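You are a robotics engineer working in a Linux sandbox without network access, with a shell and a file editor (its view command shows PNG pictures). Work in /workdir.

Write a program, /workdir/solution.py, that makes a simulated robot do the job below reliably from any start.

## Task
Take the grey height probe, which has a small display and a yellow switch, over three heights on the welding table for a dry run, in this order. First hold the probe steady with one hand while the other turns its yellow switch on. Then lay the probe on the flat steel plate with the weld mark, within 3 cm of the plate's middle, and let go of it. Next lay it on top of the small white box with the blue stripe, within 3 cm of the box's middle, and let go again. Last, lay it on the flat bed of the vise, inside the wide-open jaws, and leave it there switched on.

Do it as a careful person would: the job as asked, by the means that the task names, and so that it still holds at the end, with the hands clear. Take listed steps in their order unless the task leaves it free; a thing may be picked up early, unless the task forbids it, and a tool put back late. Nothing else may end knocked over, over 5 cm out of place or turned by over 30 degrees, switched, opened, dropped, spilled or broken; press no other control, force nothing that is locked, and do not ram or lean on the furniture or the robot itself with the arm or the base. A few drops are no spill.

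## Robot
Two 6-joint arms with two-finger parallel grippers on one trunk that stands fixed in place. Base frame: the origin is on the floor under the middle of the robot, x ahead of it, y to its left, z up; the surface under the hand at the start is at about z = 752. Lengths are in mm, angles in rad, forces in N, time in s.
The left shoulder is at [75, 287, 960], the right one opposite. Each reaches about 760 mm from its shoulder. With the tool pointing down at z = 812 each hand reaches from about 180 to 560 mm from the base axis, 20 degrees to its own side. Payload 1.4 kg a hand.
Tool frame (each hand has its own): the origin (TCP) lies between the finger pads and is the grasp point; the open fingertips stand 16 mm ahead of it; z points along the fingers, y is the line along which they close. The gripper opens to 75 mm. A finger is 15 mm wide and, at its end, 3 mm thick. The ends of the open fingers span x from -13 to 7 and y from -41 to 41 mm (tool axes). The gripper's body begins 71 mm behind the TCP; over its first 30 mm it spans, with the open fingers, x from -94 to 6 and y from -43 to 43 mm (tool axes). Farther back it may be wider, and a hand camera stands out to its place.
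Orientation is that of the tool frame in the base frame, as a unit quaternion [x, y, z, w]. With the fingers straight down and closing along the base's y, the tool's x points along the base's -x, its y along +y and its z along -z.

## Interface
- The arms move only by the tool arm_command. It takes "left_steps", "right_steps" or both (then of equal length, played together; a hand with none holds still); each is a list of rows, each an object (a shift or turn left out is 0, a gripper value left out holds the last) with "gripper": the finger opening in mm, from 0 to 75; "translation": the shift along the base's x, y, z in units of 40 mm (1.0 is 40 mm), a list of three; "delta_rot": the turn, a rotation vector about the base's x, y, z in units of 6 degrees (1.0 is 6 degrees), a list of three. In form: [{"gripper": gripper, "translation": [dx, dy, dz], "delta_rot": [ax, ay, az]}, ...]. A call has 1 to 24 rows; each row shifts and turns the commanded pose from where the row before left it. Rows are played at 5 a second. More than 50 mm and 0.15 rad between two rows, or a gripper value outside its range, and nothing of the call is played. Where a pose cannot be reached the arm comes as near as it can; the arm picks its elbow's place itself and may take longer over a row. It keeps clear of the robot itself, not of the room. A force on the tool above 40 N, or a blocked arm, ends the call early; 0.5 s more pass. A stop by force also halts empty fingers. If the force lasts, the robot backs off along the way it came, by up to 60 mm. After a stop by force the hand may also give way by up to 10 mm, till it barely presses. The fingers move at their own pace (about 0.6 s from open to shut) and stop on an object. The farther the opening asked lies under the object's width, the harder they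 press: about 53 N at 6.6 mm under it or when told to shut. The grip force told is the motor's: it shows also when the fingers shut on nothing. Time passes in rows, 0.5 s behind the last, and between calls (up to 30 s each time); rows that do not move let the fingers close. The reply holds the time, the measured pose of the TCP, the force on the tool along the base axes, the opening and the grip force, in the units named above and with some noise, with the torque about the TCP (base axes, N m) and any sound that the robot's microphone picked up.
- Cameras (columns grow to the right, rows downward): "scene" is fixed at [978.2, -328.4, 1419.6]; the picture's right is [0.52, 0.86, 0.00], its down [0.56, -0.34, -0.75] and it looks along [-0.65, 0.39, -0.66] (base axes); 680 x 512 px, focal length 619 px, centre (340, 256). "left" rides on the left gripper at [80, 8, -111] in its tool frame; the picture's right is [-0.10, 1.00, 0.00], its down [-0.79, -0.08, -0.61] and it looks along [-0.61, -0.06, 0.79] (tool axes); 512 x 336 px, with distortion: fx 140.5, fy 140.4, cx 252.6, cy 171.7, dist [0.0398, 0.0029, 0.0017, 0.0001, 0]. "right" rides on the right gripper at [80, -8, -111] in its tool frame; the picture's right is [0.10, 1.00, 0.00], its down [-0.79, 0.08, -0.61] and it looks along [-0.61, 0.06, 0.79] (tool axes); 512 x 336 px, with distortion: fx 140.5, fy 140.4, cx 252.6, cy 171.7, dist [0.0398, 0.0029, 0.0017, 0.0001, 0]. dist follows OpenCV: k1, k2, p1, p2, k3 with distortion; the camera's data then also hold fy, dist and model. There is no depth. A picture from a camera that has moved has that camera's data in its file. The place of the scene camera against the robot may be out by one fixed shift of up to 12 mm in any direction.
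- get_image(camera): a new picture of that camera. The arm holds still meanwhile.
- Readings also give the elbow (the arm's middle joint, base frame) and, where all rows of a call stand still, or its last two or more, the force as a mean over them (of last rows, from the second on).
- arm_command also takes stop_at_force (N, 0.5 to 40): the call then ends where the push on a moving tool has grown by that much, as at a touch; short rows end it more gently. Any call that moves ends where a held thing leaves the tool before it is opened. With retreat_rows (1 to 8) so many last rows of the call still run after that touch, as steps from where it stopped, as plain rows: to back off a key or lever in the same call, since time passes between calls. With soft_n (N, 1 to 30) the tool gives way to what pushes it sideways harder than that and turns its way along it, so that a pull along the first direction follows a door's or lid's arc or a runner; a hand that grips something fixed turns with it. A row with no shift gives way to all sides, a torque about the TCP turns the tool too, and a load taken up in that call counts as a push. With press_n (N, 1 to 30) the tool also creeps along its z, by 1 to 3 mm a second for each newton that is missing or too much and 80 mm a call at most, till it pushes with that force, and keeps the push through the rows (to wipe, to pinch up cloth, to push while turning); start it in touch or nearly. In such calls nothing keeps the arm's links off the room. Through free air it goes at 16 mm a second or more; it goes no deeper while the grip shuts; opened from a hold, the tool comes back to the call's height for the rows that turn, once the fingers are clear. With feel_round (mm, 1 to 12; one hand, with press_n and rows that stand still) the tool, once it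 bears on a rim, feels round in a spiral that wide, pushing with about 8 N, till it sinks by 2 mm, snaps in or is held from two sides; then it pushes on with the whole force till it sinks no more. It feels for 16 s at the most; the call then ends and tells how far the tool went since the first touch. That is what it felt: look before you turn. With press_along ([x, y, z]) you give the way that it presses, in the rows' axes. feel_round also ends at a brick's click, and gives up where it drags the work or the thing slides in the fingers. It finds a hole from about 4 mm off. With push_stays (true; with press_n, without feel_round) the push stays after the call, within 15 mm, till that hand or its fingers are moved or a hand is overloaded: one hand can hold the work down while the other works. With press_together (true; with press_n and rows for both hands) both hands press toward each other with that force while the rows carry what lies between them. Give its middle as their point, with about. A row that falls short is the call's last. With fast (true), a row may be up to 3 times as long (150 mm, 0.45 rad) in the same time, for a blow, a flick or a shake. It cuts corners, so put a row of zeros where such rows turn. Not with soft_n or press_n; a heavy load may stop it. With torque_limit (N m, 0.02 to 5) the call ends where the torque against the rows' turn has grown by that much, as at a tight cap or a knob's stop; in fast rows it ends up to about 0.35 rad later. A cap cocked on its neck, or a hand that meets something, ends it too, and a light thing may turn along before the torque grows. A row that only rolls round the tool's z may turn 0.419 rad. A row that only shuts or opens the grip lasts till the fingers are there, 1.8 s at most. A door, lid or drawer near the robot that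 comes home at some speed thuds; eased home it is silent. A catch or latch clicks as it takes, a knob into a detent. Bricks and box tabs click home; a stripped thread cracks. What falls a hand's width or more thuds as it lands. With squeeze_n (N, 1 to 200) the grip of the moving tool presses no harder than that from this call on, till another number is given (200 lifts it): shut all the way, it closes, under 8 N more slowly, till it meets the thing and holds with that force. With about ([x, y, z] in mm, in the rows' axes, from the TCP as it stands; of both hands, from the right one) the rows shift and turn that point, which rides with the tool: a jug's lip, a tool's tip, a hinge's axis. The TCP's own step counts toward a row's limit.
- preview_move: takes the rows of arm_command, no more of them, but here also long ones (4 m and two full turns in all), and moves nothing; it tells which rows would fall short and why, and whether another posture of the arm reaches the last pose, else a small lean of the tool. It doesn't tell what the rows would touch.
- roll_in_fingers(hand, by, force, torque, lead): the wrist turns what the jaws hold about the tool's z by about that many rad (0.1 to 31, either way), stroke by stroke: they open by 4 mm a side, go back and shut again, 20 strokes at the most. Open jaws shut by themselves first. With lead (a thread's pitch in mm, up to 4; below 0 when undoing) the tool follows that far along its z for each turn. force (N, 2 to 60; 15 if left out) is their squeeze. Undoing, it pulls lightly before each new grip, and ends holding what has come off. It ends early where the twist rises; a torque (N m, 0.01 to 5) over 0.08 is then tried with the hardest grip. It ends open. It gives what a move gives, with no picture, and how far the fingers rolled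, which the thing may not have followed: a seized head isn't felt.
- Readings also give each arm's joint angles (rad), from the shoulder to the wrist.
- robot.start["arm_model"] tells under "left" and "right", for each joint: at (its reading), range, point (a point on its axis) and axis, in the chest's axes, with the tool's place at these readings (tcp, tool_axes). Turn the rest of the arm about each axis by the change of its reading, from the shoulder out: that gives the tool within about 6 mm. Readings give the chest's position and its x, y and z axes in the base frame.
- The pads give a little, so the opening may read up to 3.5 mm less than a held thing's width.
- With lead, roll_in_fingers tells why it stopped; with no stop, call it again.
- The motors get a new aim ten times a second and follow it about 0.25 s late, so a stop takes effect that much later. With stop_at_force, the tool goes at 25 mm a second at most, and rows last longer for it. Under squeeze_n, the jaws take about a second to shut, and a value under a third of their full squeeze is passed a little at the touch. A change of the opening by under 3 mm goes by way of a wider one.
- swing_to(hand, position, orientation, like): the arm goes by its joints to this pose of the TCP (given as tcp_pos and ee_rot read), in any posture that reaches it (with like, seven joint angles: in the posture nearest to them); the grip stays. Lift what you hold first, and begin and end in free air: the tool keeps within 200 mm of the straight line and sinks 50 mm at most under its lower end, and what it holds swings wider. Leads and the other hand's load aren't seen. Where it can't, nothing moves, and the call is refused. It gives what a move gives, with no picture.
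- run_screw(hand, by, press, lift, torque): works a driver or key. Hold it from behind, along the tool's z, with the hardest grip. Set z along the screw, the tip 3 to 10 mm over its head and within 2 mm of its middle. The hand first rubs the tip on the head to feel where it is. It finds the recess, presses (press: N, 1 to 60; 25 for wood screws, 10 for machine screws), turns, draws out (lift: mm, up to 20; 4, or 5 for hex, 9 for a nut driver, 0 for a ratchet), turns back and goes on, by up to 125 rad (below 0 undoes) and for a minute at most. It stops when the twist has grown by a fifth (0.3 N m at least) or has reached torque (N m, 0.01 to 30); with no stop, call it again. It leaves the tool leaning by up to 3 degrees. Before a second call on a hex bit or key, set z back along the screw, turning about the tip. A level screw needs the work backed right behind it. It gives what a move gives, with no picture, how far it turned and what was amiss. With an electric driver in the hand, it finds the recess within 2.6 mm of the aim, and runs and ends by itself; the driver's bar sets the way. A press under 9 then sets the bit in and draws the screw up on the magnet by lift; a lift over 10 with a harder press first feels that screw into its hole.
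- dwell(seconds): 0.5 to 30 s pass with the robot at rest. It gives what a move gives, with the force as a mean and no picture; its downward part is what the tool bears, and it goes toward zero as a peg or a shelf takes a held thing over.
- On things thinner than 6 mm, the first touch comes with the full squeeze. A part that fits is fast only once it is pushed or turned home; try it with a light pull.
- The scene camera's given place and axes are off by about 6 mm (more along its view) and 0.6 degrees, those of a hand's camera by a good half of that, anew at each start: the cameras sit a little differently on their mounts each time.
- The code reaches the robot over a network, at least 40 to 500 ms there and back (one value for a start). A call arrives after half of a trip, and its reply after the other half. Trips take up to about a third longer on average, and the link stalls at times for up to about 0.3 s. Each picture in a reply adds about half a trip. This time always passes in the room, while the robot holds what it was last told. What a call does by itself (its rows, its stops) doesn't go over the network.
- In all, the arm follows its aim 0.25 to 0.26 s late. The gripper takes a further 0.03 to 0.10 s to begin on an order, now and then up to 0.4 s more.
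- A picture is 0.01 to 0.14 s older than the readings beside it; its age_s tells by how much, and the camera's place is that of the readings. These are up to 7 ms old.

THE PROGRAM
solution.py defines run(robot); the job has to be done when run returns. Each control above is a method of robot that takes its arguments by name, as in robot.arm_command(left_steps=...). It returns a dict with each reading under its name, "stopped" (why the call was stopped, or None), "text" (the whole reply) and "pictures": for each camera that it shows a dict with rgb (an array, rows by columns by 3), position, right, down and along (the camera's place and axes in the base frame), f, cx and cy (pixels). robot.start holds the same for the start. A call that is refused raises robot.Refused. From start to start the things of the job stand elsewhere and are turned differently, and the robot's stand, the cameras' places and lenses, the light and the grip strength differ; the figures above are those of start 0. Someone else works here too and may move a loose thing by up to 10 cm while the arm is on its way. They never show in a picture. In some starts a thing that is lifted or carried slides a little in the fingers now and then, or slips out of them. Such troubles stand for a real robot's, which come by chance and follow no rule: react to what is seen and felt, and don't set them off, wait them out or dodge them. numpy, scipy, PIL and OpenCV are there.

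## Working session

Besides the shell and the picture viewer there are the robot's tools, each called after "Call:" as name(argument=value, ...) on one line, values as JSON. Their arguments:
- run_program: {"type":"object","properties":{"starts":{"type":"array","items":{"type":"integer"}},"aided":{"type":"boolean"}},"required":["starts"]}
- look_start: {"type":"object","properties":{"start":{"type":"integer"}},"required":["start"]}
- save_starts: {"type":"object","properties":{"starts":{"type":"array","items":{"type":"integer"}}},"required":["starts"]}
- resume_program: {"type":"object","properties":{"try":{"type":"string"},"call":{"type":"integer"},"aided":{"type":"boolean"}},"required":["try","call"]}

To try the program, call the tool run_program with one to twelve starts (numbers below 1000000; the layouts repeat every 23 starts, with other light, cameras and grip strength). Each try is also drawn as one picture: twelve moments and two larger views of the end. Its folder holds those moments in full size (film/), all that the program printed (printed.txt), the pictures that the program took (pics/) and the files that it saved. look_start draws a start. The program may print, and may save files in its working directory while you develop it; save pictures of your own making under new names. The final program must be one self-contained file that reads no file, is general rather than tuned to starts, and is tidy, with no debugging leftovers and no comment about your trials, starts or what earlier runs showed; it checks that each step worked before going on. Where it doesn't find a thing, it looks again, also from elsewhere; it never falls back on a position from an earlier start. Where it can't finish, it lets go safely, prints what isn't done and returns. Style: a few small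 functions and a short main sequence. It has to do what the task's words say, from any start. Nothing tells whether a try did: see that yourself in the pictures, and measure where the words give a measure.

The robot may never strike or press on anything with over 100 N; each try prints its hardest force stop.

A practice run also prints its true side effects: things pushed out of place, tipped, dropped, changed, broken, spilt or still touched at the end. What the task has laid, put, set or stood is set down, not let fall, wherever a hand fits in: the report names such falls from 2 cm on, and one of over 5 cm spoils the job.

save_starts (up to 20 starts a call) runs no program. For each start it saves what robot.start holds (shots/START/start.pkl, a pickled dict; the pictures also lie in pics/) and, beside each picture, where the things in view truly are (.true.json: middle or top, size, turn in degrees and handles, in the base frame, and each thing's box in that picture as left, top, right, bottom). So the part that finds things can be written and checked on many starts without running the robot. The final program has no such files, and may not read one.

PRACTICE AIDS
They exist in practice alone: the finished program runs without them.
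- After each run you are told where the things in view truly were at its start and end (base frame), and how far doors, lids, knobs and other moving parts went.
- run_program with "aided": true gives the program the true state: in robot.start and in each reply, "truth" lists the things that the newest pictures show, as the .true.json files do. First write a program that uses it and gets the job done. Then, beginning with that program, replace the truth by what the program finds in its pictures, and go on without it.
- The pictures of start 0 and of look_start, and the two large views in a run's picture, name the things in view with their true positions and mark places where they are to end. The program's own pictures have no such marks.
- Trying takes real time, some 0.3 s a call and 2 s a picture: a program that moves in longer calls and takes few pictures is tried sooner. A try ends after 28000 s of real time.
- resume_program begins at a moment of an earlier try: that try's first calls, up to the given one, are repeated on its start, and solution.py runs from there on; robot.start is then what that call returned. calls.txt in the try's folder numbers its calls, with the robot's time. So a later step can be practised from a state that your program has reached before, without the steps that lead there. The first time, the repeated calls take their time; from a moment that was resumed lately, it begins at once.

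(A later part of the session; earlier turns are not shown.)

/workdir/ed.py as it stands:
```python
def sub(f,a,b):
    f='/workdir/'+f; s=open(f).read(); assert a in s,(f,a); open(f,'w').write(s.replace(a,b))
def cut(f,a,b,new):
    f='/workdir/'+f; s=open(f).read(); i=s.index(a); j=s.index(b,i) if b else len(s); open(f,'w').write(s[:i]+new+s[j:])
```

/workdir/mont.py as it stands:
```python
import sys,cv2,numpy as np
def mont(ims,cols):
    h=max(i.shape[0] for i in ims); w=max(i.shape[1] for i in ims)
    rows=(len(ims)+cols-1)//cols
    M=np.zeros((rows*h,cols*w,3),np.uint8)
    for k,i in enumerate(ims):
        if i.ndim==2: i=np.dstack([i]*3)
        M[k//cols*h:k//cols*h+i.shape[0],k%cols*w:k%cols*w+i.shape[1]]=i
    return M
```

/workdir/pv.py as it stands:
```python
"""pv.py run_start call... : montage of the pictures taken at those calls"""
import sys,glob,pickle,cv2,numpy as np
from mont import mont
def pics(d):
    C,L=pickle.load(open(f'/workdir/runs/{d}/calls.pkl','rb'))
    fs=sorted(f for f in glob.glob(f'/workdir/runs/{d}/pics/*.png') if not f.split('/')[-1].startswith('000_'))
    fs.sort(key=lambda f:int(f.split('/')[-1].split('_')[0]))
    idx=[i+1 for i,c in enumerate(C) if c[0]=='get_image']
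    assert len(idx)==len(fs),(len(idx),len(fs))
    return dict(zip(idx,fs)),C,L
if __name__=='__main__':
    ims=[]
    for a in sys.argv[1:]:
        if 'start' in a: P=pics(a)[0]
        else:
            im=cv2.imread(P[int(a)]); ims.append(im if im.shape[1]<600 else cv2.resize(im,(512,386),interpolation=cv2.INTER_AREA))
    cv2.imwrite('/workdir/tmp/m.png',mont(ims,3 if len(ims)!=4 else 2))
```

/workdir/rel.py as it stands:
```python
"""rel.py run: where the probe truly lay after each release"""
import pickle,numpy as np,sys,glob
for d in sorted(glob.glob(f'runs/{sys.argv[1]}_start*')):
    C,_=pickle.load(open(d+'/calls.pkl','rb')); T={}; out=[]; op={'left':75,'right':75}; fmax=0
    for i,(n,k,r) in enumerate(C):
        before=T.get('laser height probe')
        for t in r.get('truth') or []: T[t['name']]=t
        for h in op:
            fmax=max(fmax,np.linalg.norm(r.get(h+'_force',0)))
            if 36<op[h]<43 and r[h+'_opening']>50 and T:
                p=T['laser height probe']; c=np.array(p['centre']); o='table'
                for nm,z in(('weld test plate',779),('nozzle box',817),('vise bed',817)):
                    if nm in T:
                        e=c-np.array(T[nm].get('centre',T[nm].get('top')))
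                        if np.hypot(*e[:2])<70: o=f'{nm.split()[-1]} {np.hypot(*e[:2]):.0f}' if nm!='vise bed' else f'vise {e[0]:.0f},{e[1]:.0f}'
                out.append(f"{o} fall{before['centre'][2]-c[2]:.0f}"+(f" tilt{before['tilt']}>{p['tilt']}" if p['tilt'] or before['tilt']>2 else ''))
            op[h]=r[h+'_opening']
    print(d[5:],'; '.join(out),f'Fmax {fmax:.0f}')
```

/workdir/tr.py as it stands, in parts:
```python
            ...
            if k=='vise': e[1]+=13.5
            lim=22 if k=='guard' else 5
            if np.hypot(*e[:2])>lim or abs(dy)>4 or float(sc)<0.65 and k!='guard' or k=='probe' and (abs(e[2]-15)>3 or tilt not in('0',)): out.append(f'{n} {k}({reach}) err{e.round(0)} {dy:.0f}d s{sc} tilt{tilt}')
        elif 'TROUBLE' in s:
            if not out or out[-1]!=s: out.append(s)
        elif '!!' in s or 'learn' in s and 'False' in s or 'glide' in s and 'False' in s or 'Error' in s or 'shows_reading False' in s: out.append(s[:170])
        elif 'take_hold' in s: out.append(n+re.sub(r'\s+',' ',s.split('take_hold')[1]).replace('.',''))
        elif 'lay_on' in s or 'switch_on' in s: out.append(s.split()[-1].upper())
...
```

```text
truly, at the end (base frame, mm): laser height probe middle [547.0, -169.0, 817.0], turned -1.0 degrees; probe switch middle [492.0, -168.0, 839.0], turned to 60.0 degrees (shut 0.0, open 60.0); weld test plate middle [321.0, 14.0, 758.0], turned -53.0 degrees; nozzle box middle [355.0, -292.0, 777.0], turned 158.0 degrees; vise bed top [545.0, -158.0, 802.0], turned -90.0 degrees; CLEAR key middle [436.0, 451.0, 812.0], slid to -0.0 (shut 0.0, open 2.0); GAS key middle [453.0, 429.0, 812.0], slid to -0.0 (shut 0.0, open 2.0); HOLD key middle [471.0, 406.0, 812.0], slid to -0.0 (shut 0.0, open 2.0); HOME key middle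 [459.0, 469.0, 812.0], slid to -0.0 (shut 0.0, open 2.0); RUN key middle [488.0, 384.0, 812.0], slid to -0.0 (shut 0.0, open 2.0); DEL key middle [476.0, 447.0, 812.0], slid to -0.0 (shut 0.0, open 2.0); clear spatter guard middle [472.0, -386.0, 787.0], turned -96.0 degrees; REC key middle [494.0, 424.0, 812.0], slid to -0.0 (shut 0.0, open 2.0); Z plus key middle [482.0, 487.0, 812.0], slid to -0.0 (shut 0.0, open 2.0); SPEED key middle [511.0, 402.0, 812.0], slid to -0.0 (shut 0.0, open 2.0); Y plus key middle [499.0, 464.0, 812.0], slid to -0.0 (shut 0.0, open 2.0)
truly, parts that move: probe switch turns from 0 (shut) to 60 (open) degrees: -0 at the start, -0 to 60 on the way, 60 at the end; CLEAR key slides from 0 (shut) to 2 (open) mm: -0 at the start, -0 to -0 on the way, -0 at the end; GAS key slides from 0 (shut) to 2 (open) mm: -0 at the start, -0 to -0 on the way, -0 at the end; HOME key slides from 0 (shut) to 2 (open) mm: -0 at the start, -0 to -0 on the way, -0 at the end; HOLD key slides from 0 (shut) to 2 (open) mm: -0 at the start, -0 to -0 on the way, -0 at the end; DEL key slides from 0 (shut) to 2 (open) mm: -0 at the start, -0 to -0 on the way, -0 at the end; Z plus key slides from 0 (shut) to 2 (open) mm: -0 at the start, -0 to -0 on the way, -0 at the end; REC key slides from 0 (shut) to 2 (open) mm: -0 at the start, -0 to -0 on the way, -0 at the end

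start 31: the program ran to its end; ended at 687 s after 341 calls; force stops 0; side effects: none; picture: runs/015_start31/film.png
truly, at the start (base frame, mm): laser height probe middle [680.0, 229.0, 767.0], turned 0.0 degrees; probe switch middle [625.0, 229.0, 789.0], turned to -0.0 degrees (shut 0.0, open 60.0); weld test plate middle [425.0, -12.0, 758.0], turned 161.0 degrees; nozzle box middle [347.0, -157.0, 777.0], turned 96.0 degrees; vise bed top [592.0, 59.0, 802.0], turned -90.0 degrees; clear spatter guard middle [519.0, -169.0, 787.0], turned -96.0 degrees; vise screw middle [592.0, -213.0, 821.0], turned to 2700.0 degrees (shut 0.0, open 360.0); CLEAR key middle [436.0, 551.0, 812.0], slid to -0.0 (shut 0.0, open 2.0); GAS key middle [453.0, 529.0, 812.0], slid to -0.0 (shut 0.0, open 2.0); HOLD key middle [471.0, 506.0, 812.0], slid to -0.0 (shut 0.0, open 2.0); HOME key middle [459.0, 569.0, 812.0], slid to -0.0 (shut 0.0, open 2.0); DEL key middle [476.0, 547.0, 812.0], slid to -0.0 (shut 0.0, open 2.0); RUN key middle [488.0, 484.0, 812.0], slid to -0.0 (shut 0.0, open 2.0); REC key middle [494.0, 524.0, 812.0], slid to -0.0 (shut 0.0, open 2.0); vise jaw middle [592.0, -35.0, 822.0], slid to 30.0 (shut -70.0, open 36.0); Z plus key middle [481.0, 587.0, 812.0], slid to -0.0 (shut 0.0, open 2.0)
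truly, at the end (base frame, mm): laser height probe middle [445.0, 183.0, 767.0], turned -120.0 degrees; probe switch middle [472.0, 231.0, 789.0], turned to 0.0 degrees (shut 0.0, open 60.0); weld test plate middle [425.0, -12.0, 758.0], turned 161.0 degrees; nozzle box middle [347.0, -157.0, 777.0], turned 96.0 degrees; vise bed top [592.0, 59.0, 802.0], turned -90.0 degrees; HOLD key middle [471.0, 506.0, 812.0], slid to -0.0 (shut 0.0, open 2.0); GAS key middle [453.0, 529.0, 812.0], slid to -0.0 (shut 0.0, open 2.0); RUN key middle [488.0, 484.0, 812.0], slid to -0.0 (shut 0.0, open 2.0); pendant enabling button middle [505.0, 395.0, 796.0], slid to -0.0 (shut 0.0, open 3.0); CLEAR key middle [436.0, 551.0, 812.0], slid to -0.0 (shut 0.0, open 2.0); REC key middle [494.0, 524.0, 812.0], slid to -0.0 (shut 0.0, open 2.0); DEL key middle [476.0, 547.0, 812.0], slid to -0.0 (shut 0.0, open 2.0); SPEED key middle [511.0, 502.0, 812.0], slid to -0.0 (shut 0.0, open 2.0); HOME key middle [459.0, 569.0, 812.0], slid to -0.0 (shut 0.0, open 2.0); pendant stop button middle [560.0, 371.0, 836.0], slid to 0.0 (shut 0.0, open 6.0); X plus key middle [517.0, 542.0, 812.0], slid to -0.0 (shut 0.0, open 2.0)
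truly, parts that move: probe switch turns from 0 (shut) to 60 (open) degrees: -0 at the start, -0 to -0 on the way, 0 at the end; vise screw turns from 0 (shut) to 360 (open) degrees: 2700 at the start, 2700 to 2700 on the way, 2700 at the end; CLEAR key slides from 0 (shut) to 2 (open) mm: -0 at the start, -0 to -0 on the way, -0 at the end; GAS key slides from 0 (shut) to 2 (open) mm: -0 at the start, -0 to -0 on the way, -0 at the end; HOLD key slides from 0 (shut) to 2 (open) mm: -0 at the start, -0 to -0 on the way, -0 at the end; HOME key slides from 0 (shut) to 2 (open) mm: -0 at the start, -0 to -0 on the way, -0 at the end; DEL key slides from 0 (shut) to 2 (open) mm: -0 at the start, -0 to -0 on the way, -0 at the end; RUN key slides from 0 (shut) to 2 (open) mm: -0 at the start, -0 to -0 on the way, -0 at the end
Gave up: the probe is not where it was expected.
Not done: switch the probe on, lay the probe on the plate, lay the probe on the box, lay the probe on the vise.

start 32: the program ran to its end; ended at 353 s after 205 calls; force stops 0; side effects: none; picture: runs/015_start32/film.png
truly, at the start (base frame, mm): laser height probe middle [506.0, 221.0, 767.0], turned 0.0 degrees; probe switch middle [451.0, 221.0, 789.0], turned to -0.0 degrees (shut 0.0, open 60.0); weld test plate middle [351.0, 70.0, 758.0], turned -174.0 degrees; nozzle box middle [406.0, -104.0, 777.0], turned 179.0 degrees; vise bed top [595.0, 53.0, 802.0], turned -90.0 degrees; clear spatter guard middle [522.0, -175.0, 787.0], turned -96.0 degrees; vise screw middle [595.0, -219.0, 821.0], turned to 2700.0 degrees (shut 0.0, open 360.0); vise jaw middle [595.0, -41.0, 822.0], slid to 30.0 (shut -70.0, open 36.0); pendant enabling button middle [555.0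, 345.0, 796.0], slid to -0.0 (shut 0.0, open 3.0); pendant stop button middle [610.0, 321.0, 836.0], slid to 0.0 (shut 0.0, open 6.0); RUN key middle [538.0, 434.0, 812.0], slid to -0.0 (shut 0.0, open 2.0); HOLD key middle [521.0, 456.0, 812.0], slid to -0.0 (shut 0.0, open 2.0); machine vise middle [595.0, -5.0, 798.0], turned -90.0 degrees; GAS key middle [503.0, 479.0, 812.0], slid to -0.0 (shut 0.0, open 2.0); CLEAR key middle [486.0, 501.0, 812.0], slid to -0.0 (shut 0.0, open 2.0); SPEED key middle [561.0, 452.0, 812.0], slid to -0.0 (shut 0.0, open 2.0)
truly, at the end (base frame, mm): laser height probe middle [603.0, 37.0, 817.0], turned 180.0 degrees; probe switch middle [658.0, 36.0, 839.0], turned to 60.0 degrees (shut 0.0, open 60.0); weld test plate middle [351.0, 70.0, 758.0], turned -174.0 degrees; nozzle box middle [406.0, -104.0, 777.0], turned 179.0 degrees; vise bed top [595.0, 53.0, 802.0], turned -90.0 degrees; CLEAR key middle [486.0, 501.0, 812.0], slid to -0.0 (shut 0.0, open 2.0); GAS key middle [503.0, 479.0, 812.0], slid to -0.0 (shut 0.0, open 2.0); HOLD key middle [521.0, 456.0, 812.0], slid to -0.0 (shut 0.0, open 2.0); RUN key middle [538.0, 434.0, 812.0], slid to -0.0 (shut 0.0, open 2.0); DEL key middle [526.0, 497.0, 812.0], slid to -0.0 (shut 0.0, open 2.0); REC key middle [544.0, 474.0, 812.0], slid to -0.0 (shut 0.0, open 2.0); pendant enabling button middle [555.0, 345.0, 796.0], slid to -0.0 (shut 0.0, open 3.0); SPEED key middle [561.0, 452.0, 812.0], slid to -0.0 (shut 0.0, open 2.0); RESET key middle [584.0, 470.0, 812.0], slid to -0.0 (shut 0.0, open 2.0); teach pendant middle [556.0, 489.0, 785.0], turned -142.0 degrees; pendant stop button middle [610.0, 321.0, 836.0], slid to 0.0 (shut 0.0, open 6.0)
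truly, parts that move: probe switch turns from 0 (shut) to 60 (open) degrees: -0 at the start, -0 to 60 on the way, 60 at the end; vise screw turns from 0 (shut) to 360 (open) degrees: 2700 at the start, 2700 to 2700 on the way, 2700 at the end; vise jaw slides from -70 (shut) to 36 (open) mm: 30 at the start, 30 to 30 on the way, 30 at the end; pendant enabling button slides from 0 (shut) to 3 (open) mm: -0 at the start, -0 to -0 on the way, -0 at the end; pendant stop button slides from 0 (shut) to 6 (open) mm: 0 at the start, 0 to 0 on the way, 0 at the end; RUN key slides from 0 (shut) to 2 (open) mm: -0 at the start, -0 to -0 on the way, -0 at the end; HOLD key slides from 0 (shut) to 2 (open) mm: -0 at the start, -0 to -0 on the way, -0 at the end; GAS key slides from 0 (shut) to 2 (open) mm: -0 at the start, -0 to -0 on the way, -0 at the end

start 33: the program ran to its end; ended at 689 s after 348 calls; force stops 0; side effects: none; picture: runs/015_start33/film.png
truly, at the start (base frame, mm): laser height probe middle [691.0, 129.0, 767.0], turned 0.0 degrees; probe switch middle [635.0, 129.0, 789.0], turned to -0.0 degrees (shut 0.0, open 60.0); weld test plate middle [449.0, -43.0, 758.0], turned 13.0 degrees; nozzle box middle [458.0, -248.0, 777.0], turned -3.0 degrees; vise bed top [658.0, 9.0, 802.0], turned -90.0 degrees; CLEAR key middle [486.0, 501.0, 812.0], slid to -0.0 (shut 0.0, open 2.0); GAS key middle [503.0, 479.0, 812.0], slid to -0.0 (shut 0.0, open 2.0); HOME key middle [509.0, 519.0, 812.0], slid to -0.0 (shut 0.0, open 2.0); HOLD key middle [521.0, 456.0, 812.0], slid to -0.0 (shut 0.0, open 2.0); DEL key middle [526.0, 497.0, 812.0], slid to -0.0 (shut 0.0, open 2.0); RUN key middle [538.0, 434.0, 812.0], slid to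 -0.0 (shut 0.0, open 2.0); Z plus key middle [532.0, 537.0, 812.0], slid to -0.0 (shut 0.0, open 2.0); REC key middle [544.0, 474.0, 812.0], slid to -0.0 (shut 0.0, open 2.0); Y plus key middle [549.0, 514.0, 812.0], slid to -0.0 (shut 0.0, open 2.0); SPEED key middle [561.0, 452.0, 812.0], slid to -0.0 (shut 0.0, open 2.0); X plus key middle [567.0, 492.0, 812.0], slid to -0.0 (shut 0.0, open 2.0)
truly, at the end (base frame, mm): laser height probe middle [653.0, -8.0, 817.0], turned -179.0 degrees; probe switch middle [709.0, -7.0, 839.0], turned to 60.0 degrees (shut 0.0, open 60.0); weld test plate middle [449.0, -43.0, 758.0], turned 13.0 degrees; nozzle box middle [458.0, -248.0, 777.0], turned -3.0 degrees; vise bed top [658.0, 9.0, 802.0], turned -90.0 degrees; CLEAR key middle [486.0, 501.0, 812.0], slid to -0.0 (shut 0.0, open 2.0); GAS key middle [503.0, 479.0, 812.0], slid to -0.0 (shut 0.0, open 2.0); HOLD key middle [521.0, 456.0, 812.0], slid to -0.0 (shut 0.0, open 2.0); RUN key middle [538.0, 434.0, 812.0], slid to -0.0 (shut 0.0, open 2.0); HOME key middle [509.0, 519.0, 812.0], slid to -0.0 (shut 0.0, open 2.0); DEL key middle [526.0, 497.0, 812.0], slid to -0.0 (shut 0.0, open 2.0); REC key middle [544.0, 474.0, 812.0], slid to -0.0 (shut 0.0, open 2.0); pendant enabling button middle [555.0, 345.0, 796.0], slid to -0.0 (shut 0.0, open 3.0); SPEED key middle [561.0, 452.0, 812.0], slid to -0.0 (shut 0.0, open 2.0); Z plus key middle [532.0, 537.0, 812.0], slid to -0.0 (shut 0.0, open 2.0); Y plus key middle [549.0, 514.0, 812.0], slid to -0.0 (shut 0.0, open 2.0)
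truly, parts that move: probe switch turns from 0 (shut) to 60 (open) degrees: -0 at the start, -0 to 60 on the way, 60 at the end; CLEAR key slides from 0 (shut) to 2 (open) mm: -0 at the start, -0 to -0 on the way, -0 at the end; GAS key slides from 0 (shut) to 2 (open) mm: -0 at the start, -0 to -0 on the way, -0 at the end; HOME key slides from 0 (shut) to 2 (open) mm: -0 at the start, -0 to -0 on the way, -0 at the end; HOLD key slides from 0 (shut) to 2 (open) mm: -0 at the start, -0 to -0 on the way, -0 at the end; DEL key slides from 0 (shut) to 2 (open) mm: -0 at the start, -0 to -0 on the way, -0 at the end; RUN key slides from 0 (shut) to 2 (open) mm: -0 at the start, -0 to -0 on the way, -0 at the end; Z plus key slides from 0 (shut) to 2 (open) mm: -0 at the start, -0 to -0 on the way, -0 at the end

start 34: the program ran to its end; ended at 669 s after 300 calls; force stops 0; side effects: none; picture: runs/015_start34/film.png
truly, at the start (base frame, mm): laser height probe middle [589.0, 99.0, 767.0], turned 0.0 degrees; probe switch middle [533.0, 99.0, 789.0], turned to -0.0 degrees (shut 0.0, open 60.0); weld test plate middle [366.0, -223.0, 758.0], turned -79.0 degrees; nozzle box middle [517.0, -226.0, 777.0], turned 82.0 degrees; vise bed top [645.0, -143.0, 802.0], turned -90.0 degrees; GAS key middle [553.0, 479.0, 812.0], slid to -0.0 (shut 0.0, open 2.0); CLEAR key middle [536.0, 501.0, 812.0], slid to -0.0 (shut 0.0, open 2.0); HOLD key middle [571.0, 456.0, 812.0], slid to -0.0 (shut 0.0, open 2.0); RUN key middle [588.0, 434.0, 812.0], slid to -0.0 (shut 0.0, open 2.0); pendant enabling button middle [605.0, 345.0, 796.0], slid to -0.0 (shut 0.0, open 3.0); DEL key middle [576.0, 497.0, 812.0], slid to -0.0 (shut 0.0, open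 2.0); HOME key middle [559.0, 519.0, 812.0], slid to -0.0 (shut 0.0, open 2.0); REC key middle [594.0, 474.0, 812.0], slid to -0.0 (shut 0.0, open 2.0); pendant stop button middle [661.0, 321.0, 836.0], slid to 0.0 (shut 0.0, open 6.0); SPEED key middle [611.0, 452.0, 812.0], slid to -0.0 (shut 0.0, open 2.0); vise jaw middle [645.0, -237.0, 822.0], slid to 30.0 (shut -70.0, open 36.0)
truly, at the end (base frame, mm): laser height probe middle [650.0, -159.0, 817.0], turned 0.0 degrees; probe switch middle [594.0, -159.0, 839.0], turned to 60.0 degrees (shut 0.0, open 60.0); weld test plate middle [366.0, -223.0, 758.0], turned -79.0 degrees; nozzle box middle [517.0, -226.0, 777.0], turned 82.0 degrees; vise bed top [645.0, -143.0, 802.0], turned -90.0 degrees; CLEAR key middle [536.0, 501.0, 812.0], slid to -0.0 (shut 0.0, open 2.0); GAS key middle [553.0, 479.0, 812.0], slid to -0.0 (shut 0.0, open 2.0); clear spatter guard middle [572.0, -371.0, 787.0], turned -96.0 degrees; HOLD key middle [571.0, 456.0, 812.0], slid to -0.0 (shut 0.0, open 2.0); HOME key middle [559.0, 519.0, 812.0], slid to -0.0 (shut 0.0, open 2.0); RUN key middle [588.0, 434.0, 812.0], slid to -0.0 (shut 0.0, open 2.0); DEL key middle [576.0, 497.0, 812.0], slid to -0.0 (shut 0.0, open 2.0); REC key middle [594.0, 474.0, 812.0], slid to -0.0 (shut 0.0, open 2.0); pendant enabling button middle [605.0, 345.0, 796.0], slid to -0.0 (shut 0.0, open 3.0); SPEED key middle [611.0, 452.0, 812.0], slid to -0.0 (shut 0.0, open 2.0); Z plus key middle [582.0, 537.0, 812.0], slid to -0.0 (shut 0.0, open 2.0)
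truly, parts that move: probe switch turns from 0 (shut) to 60 (open) degrees: -0 at the start, -0 to 60 on the way, 60 at the end; GAS key slides from 0 (shut) to 2 (open) mm: -0 at the start, -0 to -0 on the way, -0 at the end; CLEAR key slides from 0 (shut) to 2 (open) mm: -0 at the start, -0 to -0 on the way, -0 at the end; HOLD key slides from 0 (shut) to 2 (open) mm: -0 at the start, -0 to -0 on the way, -0 at the end; RUN key slides from 0 (shut) to 2 (open) mm: -0 at the start, -0 to -0 on the way, -0 at the end; pendant enabling button slides from 0 (shut) to 3 (open) mm: -0 at the start, -0 to -0 on the way, -0 at the end; DEL key slides from 0 (shut) to 2 (open) mm: -0 at the start, -0 to -0 on the way, -0 at the end; HOME key slides from 0 (shut) to 2 (open) mm: -0 at the start, -0 to -0 on the way, -0 at the end

start 35: the program ran to its end; ended at 352 s after 206 calls; force stops 0; side effects: none; picture: runs/015_start35/film.png
truly, at the start (base frame, mm): laser height probe middle [725.0, 162.0, 767.0], turned 0.0 degrees; probe switch middle [669.0, 162.0, 789.0], turned to -0.0 degrees (shut 0.0, open 60.0); weld test plate middle [336.0, -18.0, 758.0], turned -6.0 degrees; nozzle box middle [311.0, -174.0, 777.0], turned 135.0 degrees; vise bed top [645.0, 0.0, 802.0], turned -90.0 degrees; clear spatter guard middle [572.0, -228.0, 787.0], turned -96.0 degrees; pendant enabling button middle [605.0, 295.0, 796.0], slid to -0.0 (shut 0.0, open 3.0); vise jaw middle [645.0, -94.0, 822.0], slid to 30.0 (shut -70.0, open 36.0); HOLD key middle [571.0, 406.0, 812.0], slid to -0.0 (shut 0.0, open 2.0); RUN key middle [588.0, 384.0, 812.0], slid to -0.0 (shut 0.0, open 2.0); GAS key middle [553.0, 429.0, 812.0], slid to -0.0 (shut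 0.0, open 2.0); pendant stop button middle [660.0, 271.0, 836.0], slid to 0.0 (shut 0.0, open 6.0); CLEAR key middle [536.0, 451.0, 812.0], slid to -0.0 (shut 0.0, open 2.0); machine vise middle [645.0, -58.0, 798.0], turned -90.0 degrees; REC key middle [594.0, 424.0, 812.0], slid to -0.0 (shut 0.0, open 2.0); SPEED key middle [611.0, 402.0, 812.0], slid to -0.0 (shut 0.0, open 2.0)
truly, at the end (base frame, mm): laser height probe middle [647.0, -13.0, 817.0], turned -179.0 degrees; probe switch middle [703.0, -12.0, 839.0], turned to 60.0 degrees (shut 0.0, open 60.0); weld test plate middle [336.0, -18.0, 758.0], turned -6.0 degrees; nozzle box middle [311.0, -174.0, 777.0], turned 135.0 degrees; vise bed top [645.0, 0.0, 802.0], turned -90.0 degrees; CLEAR key middle [536.0, 451.0, 812.0], slid to -0.0 (shut 0.0, open 2.0); GAS key middle [553.0, 429.0, 812.0], slid to -0.0 (shut 0.0, open 2.0); HOLD key middle [571.0, 406.0, 812.0], slid to -0.0 (shut 0.0, open 2.0); HOME key middle [559.0, 469.0, 812.0], slid to -0.0 (shut 0.0, open 2.0); DEL key middle [576.0, 447.0, 812.0], slid to -0.0 (shut 0.0, open 2.0); RUN key middle [588.0, 384.0, 812.0], slid to -0.0 (shut 0.0, open 2.0); REC key middle [594.0, 424.0, 812.0], slid to -0.0 (shut 0.0, open 2.0); Z plus key middle [582.0, 487.0, 812.0], slid to -0.0 (shut 0.0, open 2.0); Y plus key middle [599.0, 464.0, 812.0], slid to -0.0 (shut 0.0, open 2.0); SPEED key middle [611.0, 402.0, 812.0], slid to -0.0 (shut 0.0, open 2.0); clear spatter guard middle [572.0, -228.0, 787.0], turned -96.0 degrees
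truly, parts that move: probe switch turns from 0 (shut) to 60 (open) degrees: -0 at the start, -0 to 60 on the way, 60 at the end; pendant enabling button slides from 0 (shut) to 3 (open) mm: -0 at the start, -0 to -0 on the way, -0 at the end; vise jaw slides from -70 (shut) to 36 (open) mm: 30 at the start, 30 to 30 on the way, 30 at the end; HOLD key slides from 0 (shut) to 2 (open) mm: -0 at the start, -0 to -0 on the way, -0 at the end; RUN key slides from 0 (shut) to 2 (open) mm: -0 at the start, -0 to -0 on the way, -0 at the end; GAS key slides from 0 (shut) to 2 (open) mm: -0 at the start, -0 to -0 on the way, -0 at the end; pendant stop button slides from 0 (shut) to 6 (open) mm: 0 at the start, 0 to 0 on the way, 0 at the end; CLEAR key slides from 0 (shut) to 2 (open) mm: -0 at the start, -0 to -0 on the way, -0 at the end

start 36: the program ran to its end; ended at 359 s after 204 calls; force stops 0; side effects: none; picture: runs/015_start36/film.png
truly, at the start (base frame, mm): laser height probe middle [637.0, 131.0, 767.0], turned 0.0 degrees; probe switch middle [582.0, 131.0, 789.0], turned to -0.0 degrees (shut 0.0, open 60.0); weld test plate middle [312.0, 37.0, 758.0], turned 70.0 degrees; nozzle box middle [397.0, -179.0, 777.0], turned 148.0 degrees; vise bed top [652.0, 9.0, 802.0], turned -90.0 degrees; pendant enabling button middle [555.0, 345.0, 796.0], slid to -0.0 (shut 0.0, open 3.0); pendant stop button middle [610.0, 321.0, 836.0], slid to 0.0 (shut 0.0, open 6.0); RUN key middle [538.0, 434.0, 812.0], slid to -0.0 (shut 0.0, open 2.0); HOLD key middle [521.0, 456.0, 812.0], slid to -0.0 (shut 0.0, open 2.0); clear spatter guard middle [579.0, -219.0, 787.0], turned -96.0 degrees; GAS key middle [503.0, 479.0, 812.0],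 slid to -0.0 (shut 0.0, open 2.0); CLEAR key middle [486.0, 501.0, 812.0], slid to -0.0 (shut 0.0, open 2.0); SPEED key middle [561.0, 452.0, 812.0], slid to -0.0 (shut 0.0, open 2.0); REC key middle [544.0, 474.0, 812.0], slid to -0.0 (shut 0.0, open 2.0); vise jaw middle [652.0, -85.0, 822.0], slid to 30.0 (shut -70.0, open 36.0)
truly, at the end (base frame, mm): laser height probe middle [650.0, -6.0, 817.0], turned -1.0 degrees; probe switch middle [594.0, -5.0, 839.0], turned to 60.0 degrees (shut 0.0, open 60.0); weld test plate middle [312.0, 37.0, 758.0], turned 70.0 degrees; nozzle box middle [397.0, -179.0, 777.0], turned 148.0 degrees; vise bed top [652.0, 9.0, 802.0], turned -90.0 degrees; CLEAR key middle [486.0, 501.0, 812.0], slid to -0.0 (shut 0.0, open 2.0); GAS key middle [503.0, 479.0, 812.0], slid to -0.0 (shut 0.0, open 2.0); HOLD key middle [521.0, 456.0, 812.0], slid to -0.0 (shut 0.0, open 2.0); RUN key middle [538.0, 434.0, 812.0], slid to -0.0 (shut 0.0, open 2.0); HOME key middle [509.0, 519.0, 812.0], slid to -0.0 (shut 0.0, open 2.0); DEL key middle [526.0, 497.0, 812.0], slid to -0.0 (shut 0.0, open 2.0); REC key middle [544.0, 474.0, 812.0], slid to -0.0 (shut 0.0, open 2.0); pendant enabling button middle [555.0, 345.0, 796.0], slid to -0.0 (shut 0.0, open 3.0); SPEED key middle [561.0, 452.0, 812.0], slid to -0.0 (shut 0.0, open 2.0); Z plus key middle [531.0, 537.0, 812.0], slid to -0.0 (shut 0.0, open 2.0); Y plus key middle [549.0, 515.0, 812.0], slid to -0.0 (shut 0.0, open 2.0)
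truly, parts that move: probe switch turns from 0 (shut) to 60 (open) degrees: -0 at the start, -0 to 60 on the way, 60 at the end; pendant enabling button slides from 0 (shut) to 3 (open) mm: -0 at the start, -0 to -0 on the way, -0 at the end; pendant stop button slides from 0 (shut) to 6 (open) mm: 0 at the start, 0 to 0 on the way, 0 at the end; RUN key slides from 0 (shut) to 2 (open) mm: -0 at the start, -0 to -0 on the way, -0 at the end; HOLD key slides from 0 (shut) to 2 (open) mm: -0 at the start, -0 to -0 on the way, -0 at the end; GAS key slides from 0 (shut) to 2 (open) mm: -0 at the start, -0 to -0 on the way, -0 at the end; CLEAR key slides from 0 (shut) to 2 (open) mm: -0 at the start, -0 to -0 on the way, -0 at the end; SPEED key slides from 0 (shut) to 2 (open) mm: -0 at the start, -0 to -0 on the way, -0 at the end

start 39: the program ran to its end; ended at 388 s after 212 calls; force stops 0; side effects: none; picture: runs/015_start39/film.png
truly, at the start (base frame, mm): laser height probe middle [381.0, 87.0, 767.0], turned 0.0 degrees; probe switch middle [326.0, 87.0, 789.0], turned to -0.0 degrees (shut 0.0, open 60.0); weld test plate middle [264.0, -59.0, 758.0], turned -33.0 degrees; nozzle box middle [375.0, -214.0, 777.0], turned -14.0 degrees; vise bed top [556.0, -41.0, 802.0], turned -90.0 degrees; clear spatter guard middle [483.0, -269.0, 787.0], turned -96.0 degrees; vise jaw middle [556.0, -135.0, 822.0], slid to 30.0 (shut -70.0, open 36.0); pendant enabling button middle [555.0, 295.0, 796.0], slid to -0.0 (shut 0.0, open 3.0); pendant stop button middle [610.0, 271.0, 836.0], slid to 0.0 (shut 0.0, open 6.0); machine vise middle [556.0, -99.0, 798.0], turned -90.0 degrees; RUN key middle [538.0, 384.0, 812.0], slid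 to -0.0 (shut 0.0, open 2.0); HOLD key middle [521.0, 406.0, 812.0], slid to -0.0 (shut 0.0, open 2.0); GAS key middle [503.0, 429.0, 812.0], slid to -0.0 (shut 0.0, open 2.0); vise screw middle [556.0, -313.0, 821.0], turned to 2700.0 degrees (shut 0.0, open 360.0); CLEAR key middle [486.0, 451.0, 812.0], slid to -0.0 (shut 0.0, open 2.0); SPEED key middle [561.0, 402.0, 812.0], slid to -0.0 (shut 0.0, open 2.0)
truly, at the end (base frame, mm): laser height probe middle [559.0, -54.0, 817.0], turned 179.0 degrees; probe switch middle [614.0, -55.0, 839.0], turned to 60.0 degrees (shut 0.0, open 60.0); weld test plate middle [264.0, -59.0, 758.0], turned -33.0 degrees; nozzle box middle [375.0, -214.0, 777.0], turned -15.0 degrees; vise bed top [556.0, -41.0, 802.0], turned -90.0 degrees; CLEAR key middle [486.0, 451.0, 812.0], slid to -0.0 (shut 0.0, open 2.0); GAS key middle [503.0, 429.0, 812.0], slid to -0.0 (shut 0.0, open 2.0); clear spatter guard middle [483.0, -269.0, 787.0], turned -96.0 degrees; HOLD key middle [521.0, 406.0, 812.0], slid to -0.0 (shut 0.0, open 2.0); DEL key middle [526.0, 447.0, 812.0], slid to -0.0 (shut 0.0, open 2.0); RUN key middle [538.0, 384.0, 812.0], slid to -0.0 (shut 0.0, open 2.0); REC key middle [544.0, 424.0, 812.0], slid to -0.0 (shut 0.0, open 2.0); vise screw middle [556.0, -313.0, 821.0], turned to 2700.0 degrees (shut 0.0, open 360.0); SPEED key middle [561.0, 402.0, 812.0], slid to -0.0 (shut 0.0, open 2.0); pendant enabling button middle [555.0, 295.0, 796.0], slid to -0.0 (shut 0.0, open 3.0); RESET key middle [584.0, 420.0, 812.0], slid to -0.0 (shut 0.0, open 2.0)
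truly, parts that move: probe switch turns from 0 (shut) to 60 (open) degrees: -0 at the start, -0 to 60 on the way, 60 at the end; vise jaw slides from -70 (shut) to 36 (open) mm: 30 at the start, 30 to 30 on the way, 30 at the end; pendant enabling button slides from 0 (shut) to 3 (open) mm: -0 at the start, -0 to -0 on the way, -0 at the end; pendant stop button slides from 0 (shut) to 6 (open) mm: 0 at the start, 0 to 0 on the way, 0 at the end; RUN key slides from 0 (shut) to 2 (open) mm: -0 at the start, -0 to -0 on the way, -0 at the end; HOLD key slides from 0 (shut) to 2 (open) mm: -0 at the start, -0 to -0 on the way, -0 at the end; GAS key slides from 0 (shut) to 2 (open) mm: -0 at the start, -0 to -0 on the way, -0 at the end; vise screw turns from 0 (shut) to 360 (open) degrees: 2700 at the start, 2700 to 2700 on the way, 2700 at the end

start 40: the program ran to its end; ended at 315 s after 205 calls; force stops 0; side effects: none; picture: runs/015_start40/film.png
truly, at the start (base frame, mm): laser height probe middle [516.0, -39.0, 767.0], turned 0.0 degrees; probe switch middle [461.0, -39.0, 789.0], turned to -0.0 degrees (shut 0.0, open 60.0); weld test plate middle [348.0, -195.0, 758.0], turned -34.0 degrees; nozzle box middle [436.0, -416.0, 777.0], turned -28.0 degrees; vise bed top [645.0, -182.0, 802.0], turned -90.0 degrees; GAS key middle [553.0, 479.0, 812.0], slid to -0.0 (shut 0.0, open 2.0); CLEAR key middle [536.0, 501.0, 812.0], slid to -0.0 (shut 0.0, open 2.0); HOLD key middle [571.0, 456.0, 812.0], slid to -0.0 (shut 0.0, open 2.0); pendant enabling button middle [605.0, 345.0, 796.0], slid to -0.0 (shut 0.0, open 3.0); RUN key middle [588.0, 434.0, 812.0], slid to -0.0 (shut 0.0, open 2.0); clear spatter guard middle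 [572.0, -410.0, 787.0], turned -96.0 degrees; vise jaw middle [645.0, -276.0, 822.0], slid to 30.0 (shut -70.0, open 36.0); DEL key middle [576.0, 497.0, 812.0], slid to -0.0 (shut 0.0, open 2.0); HOME key middle [559.0, 519.0, 812.0], slid to -0.0 (shut 0.0, open 2.0); REC key middle [594.0, 474.0, 812.0], slid to -0.0 (shut 0.0, open 2.0); pendant stop button middle [661.0, 321.0, 836.0], slid to 0.0 (shut 0.0, open 6.0)
truly, at the end (base frame, mm): laser height probe middle [653.0, -197.0, 817.0], turned 179.0 degrees; probe switch middle [709.0, -198.0, 839.0], turned to 60.0 degrees (shut 0.0, open 60.0); weld test plate middle [333.0, -275.0, 758.0], turned -33.0 degrees; nozzle box middle [436.0, -416.0, 777.0], turned -28.0 degrees; vise bed top [645.0, -182.0, 802.0], turned -90.0 degrees; clear spatter guard middle [572.0, -410.0, 787.0], turned -96.0 degrees; pendant enabling button middle [605.0, 345.0, 796.0], slid to -0.0 (shut 0.0, open 3.0); vise screw middle [645.0, -454.0, 821.0], turned to 2700.0 degrees (shut 0.0, open 360.0); vise jaw middle [645.0, -276.0, 822.0], slid to 30.0 (shut -70.0, open 36.0); pendant stop button middle [661.0, 321.0, 836.0], slid to 0.0 (shut 0.0, open 6.0); teach pendant middle [606.0, 488.0, 785.0], turned -142.0 degrees; machine vise middle [645.0, -240.0, 798.0], turned -90.0 degrees
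truly, parts that move: probe switch turns from 0 (shut) to 60 (open) degrees: -0 at the start, -0 to 60 on the way, 60 at the end; GAS key slides from 0 (shut) to 2 (open) mm: -0 at the start, -0 to -0 on the way, -0 at the end; CLEAR key slides from 0 (shut) to 2 (open) mm: -0 at the start, -0 to -0 on the way, -0 at the end; HOLD key slides from 0 (shut) to 2 (open) mm: -0 at the start, -0 to -0 on the way, -0 at the end; pendant enabling button slides from 0 (shut) to 3 (open) mm: -0 at the start, -0 to -0 on the way, -0 at the end; RUN key slides from 0 (shut) to 2 (open) mm: -0 at the start, -0 to -0 on the way, -0 at the end; vise jaw slides from -70 (shut) to 36 (open) mm: 30 at the start, 30 to 30 on the way, 30 at the end; DEL key slides from 0 (shut) to 2 (open) mm: -0 at the start, -0 to -0 on the way, -0 at the end
```

```bash
cd /workdir; python3 - <<'EOF'
from ed import *
sub('rel.py',"        for h in op:\n","        for h in op if 'left_opening' in r else ():\n")
sub('tr.py',"elif '!!' in s or","elif 'left the tool' in s: out.append(n+' SLIP')\n        elif 'heard: click' in s: out.append('click')\n        elif '!!' in s or")
sub('tr.py',"lim=22 if k=='guard' else 5","lim=22 if k=='guard' else 5 if k=='probe' else 8")
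sub('tr.py',"abs(dy)>4","abs(dy)>6")
sub('tr.py',"s[:170]","s[:110]")
sub('tr.py',"out.append(s)\n","out.append(s.replace('TROUBLE the ','!'))\n")
sub('tr.py',"if not out or out[-1]!=s:","if not out or out[-1]!=s.replace('TROUBLE the ','!'):")
sub('tr.py',"replace('.',''))","replace('.','').replace(' left [','L').replace(' right [','R').replace(']',''))")
EOF
python3 rel.py 013; python3 rel.py 015; python3 tr.py 015 | cut -c1-1500
```

```text
013_start0 table fall1; table fall0; plate 1 fall0; box 1 fall1; vise 6,-12 fall1 Fmax 13
013_start1 table fall0; table fall5 tilt3>0; table fall0; plate 4 fall0; box 2 fall0; vise 4,-15 fall0 Fmax 17
013_start15 table fall1; table fall0; table fall0; table fall0; table fall0; table fall0; table fall0; plate 2 fall1; box 5 fall0; vise -1,-16 fall1 Fmax 17
013_start2 table fall0; table fall0; plate 2 fall4 tilt3>0; box 3 fall0; vise 2,-18 fall4 tilt5>0 Fmax 12
013_start7 table fall0; table fall0; plate 7 fall0; box 6 fall0; vise 7,-11 fall1 Fmax 11
013_start8 table fall0; table fall0; table fall2; table fall0; table fall0; table fall0; table fall0; table fall0; table fall0; table fall0; table fall1; table fall0 Fmax 10
015_start26 table fall0; table fall1; table fall0; plate 0 fall1; box 3 fall0; vise 2,-9 fall0 Fmax 15
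015_start27 table fall0; table fall0; table fall0; plate 1 fall1; box 5 fall1; vise 2,-12 fall0 Fmax 13
015_start28 table fall0; table fall0; plate 4 fall0; box 2 fall0; vise 4,-14 fall0 Fmax 14
015_start29 table fall0; table fall0; plate 2 fall2; box 6 fall0; vise 2,-11 fall3 Fmax 13
015_start31 table fall1; table fall1; table fall0; table fall1; table fall0; table fall0 Fmax 15
015_start32 table fall0; table fall0; plate 4 fall0; box 2 fall0; vise 8,-16 fall2 Fmax 12
015_start33 table fall0; table fall0; plate 1 fall0; box 3 fall0; vise -1,-13 fall16; vise 1,-10 fall0; vise -5,-17 fall1 Fmax 18
015_start34 table fall0; table fall0; plate 4 fall5 tilt4>0; box 4 fall0; vise 5,-16 fall6 Fmax 13
015_start35 table fall3; table fall0; plate 2 fall0; box 6 fall1; vise 2,-13 fall1 Fmax 17
015_start36 table fall2; table fall0; plate 5 fall1; box 3 fall1; vise -2,-15 fall0 Fmax 13
015_start39 table fall1; table fall1; plate 4 fall0; box 2 fall0; vise 3,-13 fall9 Fmax 15
015_start40 table fall1; table fall0; plate 3 fall1; box 2 fall2; vise 8,-15 fall1 Fmax 12
015_start26 #8 guard() err[-153.    9.   35.] 60d s0.76 tilt0; SWITCH_ON; #8L 0 12 0; #48R180 40 46; #64 glide right [466.4  -4.4 774.   75.   40. ] False miss [-10.4 -14.1 -27.9] [-4.4  3.1 -1.3]; !fingers did not get round the probe; #81 guard() err[-162.   16.   35.] 60d s0.72 tilt0; SWITCH_ON; #81L180 0 0; #121R180 40 46; click; PLATE; #168L0 0 0; BOX; #206R 0 24 0; VISE; #248L 0 50 24; #256 NOT probe(35); !probe is not where it was expected; #266 NOT box(130); #266 guard() err[-143.   12.   35.] 60d s0.79 tilt0; VISE; #266R 0 50 24
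015_start27 SWITCH_ON; #8L 0 50 0; #45R180 40 46; !grip missed the probe; SWITCH_ON; #75L0 0 0; #113R180 40 46; click; PLATE; #157L0 0 0; BOX; #204R180 0 0; VISE; #241R180 24 0
015_start28 SWITCH_ON; #8L0 0 0; #49R180 40 46; click; PLATE; #91L180 0 0; BOX; #128R180 0 0; VISE; #169R 0 24 12
015_start29 SWITCH_ON; #8L 0 12 12; #51R180 40 46; #68 probe(35) err[-3.  2. 15.] -8d s0.87 tilt0; click; PLATE; #95L0 0 0; BOX; #133R180 0 0; #147 SLIP; !hand was stopped on its way or lost its load; BOX; #162R0 0 0; #176 SLIP; !hand was stopped on its way or lost its load; #190 probe() err[ 0. -1. 13.] 1d s1.26 tilt8; BOX; #190R0 0 0; #195 probe(35) err[ 3. -2.  7.] -1d s0.78 tilt8; #204 SLIP; !hand was stopped on its way or lost its load; BOX; #213R 0 24 0; VISE; #249R 0 12 12
015_start31 #8 guard() err[-186.   24.   35.] 12d s1.05 tilt0; SWITCH_ON; #8L 0 44 0; #50R180 40 46; #55 NOT probe(35); !probe is not where it was expected; SWITCH_ON; #70L0 0 0; #109R180 40 46; #115 NOT probe(35); !probe is not where it was expected; SWITCH_ON; #131L0 0 0; #166R180 40 46; #171 NOT probe(35); !probe is not where it was expected; SWITCH_ON; #181L0 0 0; #218R180 40 46; #223 NOT probe(35); !probe is not where it was expected; SWITCH_ON; #238L0 0 0; #273R180 40 46; #278 NOT probe(35); !probe is not where it was expected; SWITCH_ON; #293L0 0 0; #329R180 40 46; #334 NOT probe(35); !probe is not where it was expected
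015_start32 SWITCH_ON; #8L0 0 0; #46R180 40 46; click; PLATE; #90L180 0 0; BOX; #126R180 0 0; VISE; #164L180 50 24
015_start33 SWITCH_ON; #8L 0 50 0; #53 NOT probe(35); #68R180 40 46; click; PLATE; #111R180 0 0; BOX; #151R180 0 0; VISE; #189L180 50 24; #231 probe(35) err[2. 4. 7.] 0d s0.79 tilt0; !probe does not lie in the middle of the vise; VISE; #241R180 62 42; !probe could not be set down; VISE; #306L180 62 42
015_start34 SWITCH_ON; #8L 0 50 0; #13 NOT probe(35); !probe is not where it was expected; SWITCH_ON; #28L 0 32 0; #69R180 40 46; click; PLATE; #111R180 0 0; #116 NOT probe(35); !probe is not where it was expected; PLATE; #131R180 0 0; BOX; #169R180 0 0; #187 NOT plate(130); VISE; #208R 0 50 24; #214 NOT probe(35); !probe is not where it was expected; #224 NOT box(130); VISE; #224R 0 32 24; #229 NOT probe(35); !probe is not where it was expected; #239 NOT box(130); VISE; #239R 0 50 24; #246 NOT probe(35); !probe is not where it was expected; #256 NOT box(130); VISE; #256R 0 32 12
015_start35 SWITCH_ON; #8L 0 50 12; #45R180 40 46; click; PLATE; #84L0 0 0; BOX; #125R0 0 0; VISE; #164L180 50 24
015_start36 SWITCH_ON; #8L 0 50 0; #46R180 40 46; click; PLATE; #87L180 0 0; BOX; #126R0 0 0; VISE; #165L 0 50 24
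015_start39 SWITCH_ON; #8L0 0 0; #49R180 40 46; click; PLATE; #96L180 0 0; #112 NOT plate(130); BOX; #137R180 0 0; VISE; #173R180 24 0
015_start40 #8 guard() err[ 47. 748.  35.] 51d s0.79 tilt0; SWITCH_ON; #8L 0 50 0; #48R180 40 46; click; PLATE; #91R180 0 0; BOX; #129R180 0 0; VISE; #166R180 50 24
```

```bash
cd /workdir; python3 pv.py 015_start31 54 55 171 015_start34 213 214 116 015_start26 255 256 015_start34 13 2>&1 | tail -1 || true; python3 - <<'EOF'
from pv import pics
for d,a,b in(('015_start31',50,57),('015_start34',10,14),('015_start34',112,117),('015_start34',210,215),('015_start26',252,257)):
    P=pics(d)[0]; print(d,[(k,P[k].split('_')[-1][:-4]) for k in P if a<=k<=b])
EOF
```

```text
KeyError: 256
015_start31 [(54, 'scene'), (55, 'right')]
015_start34 [(12, 'scene'), (13, 'left')]
015_start34 [(115, 'scene'), (116, 'right')]
015_start34 [(213, 'scene'), (214, 'right')]
015_start26 [(252, 'scene'), (253, 'left'), (255, 'left')]
```

View /workdir/tmp/m.png

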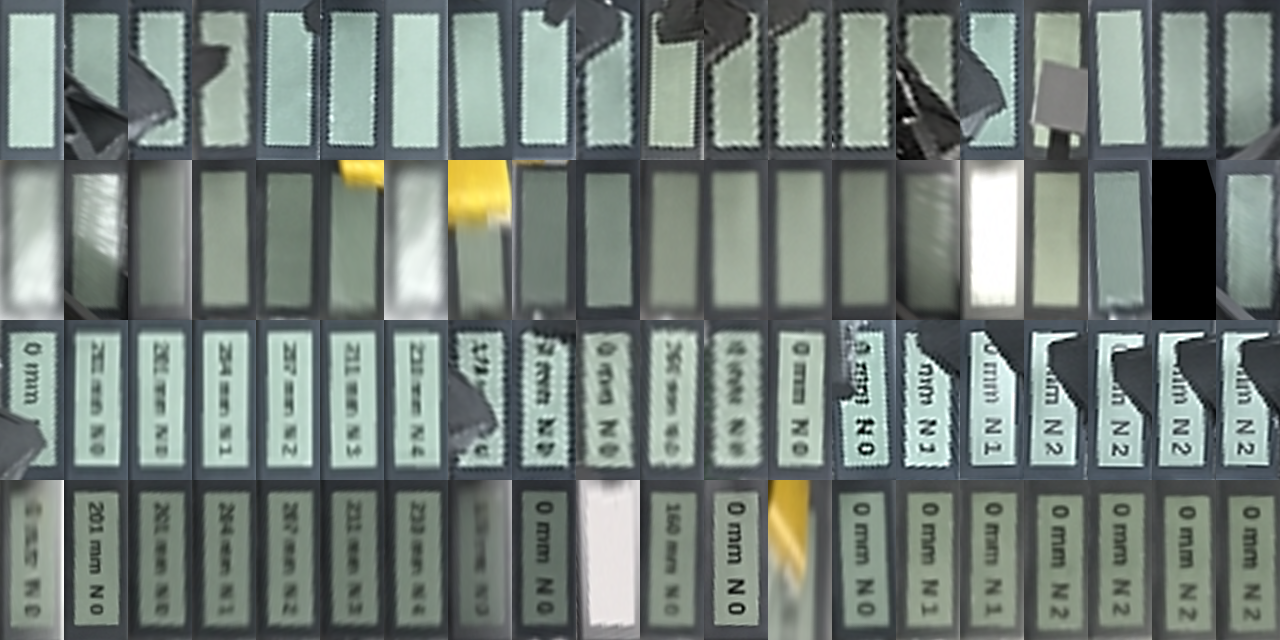

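```bash
cd /workdir; python3 pv.py 015_start31 54 55 171 015_start34 213 214 116 015_start26 252 255 015_start34 13
```

```text
(no output)
```

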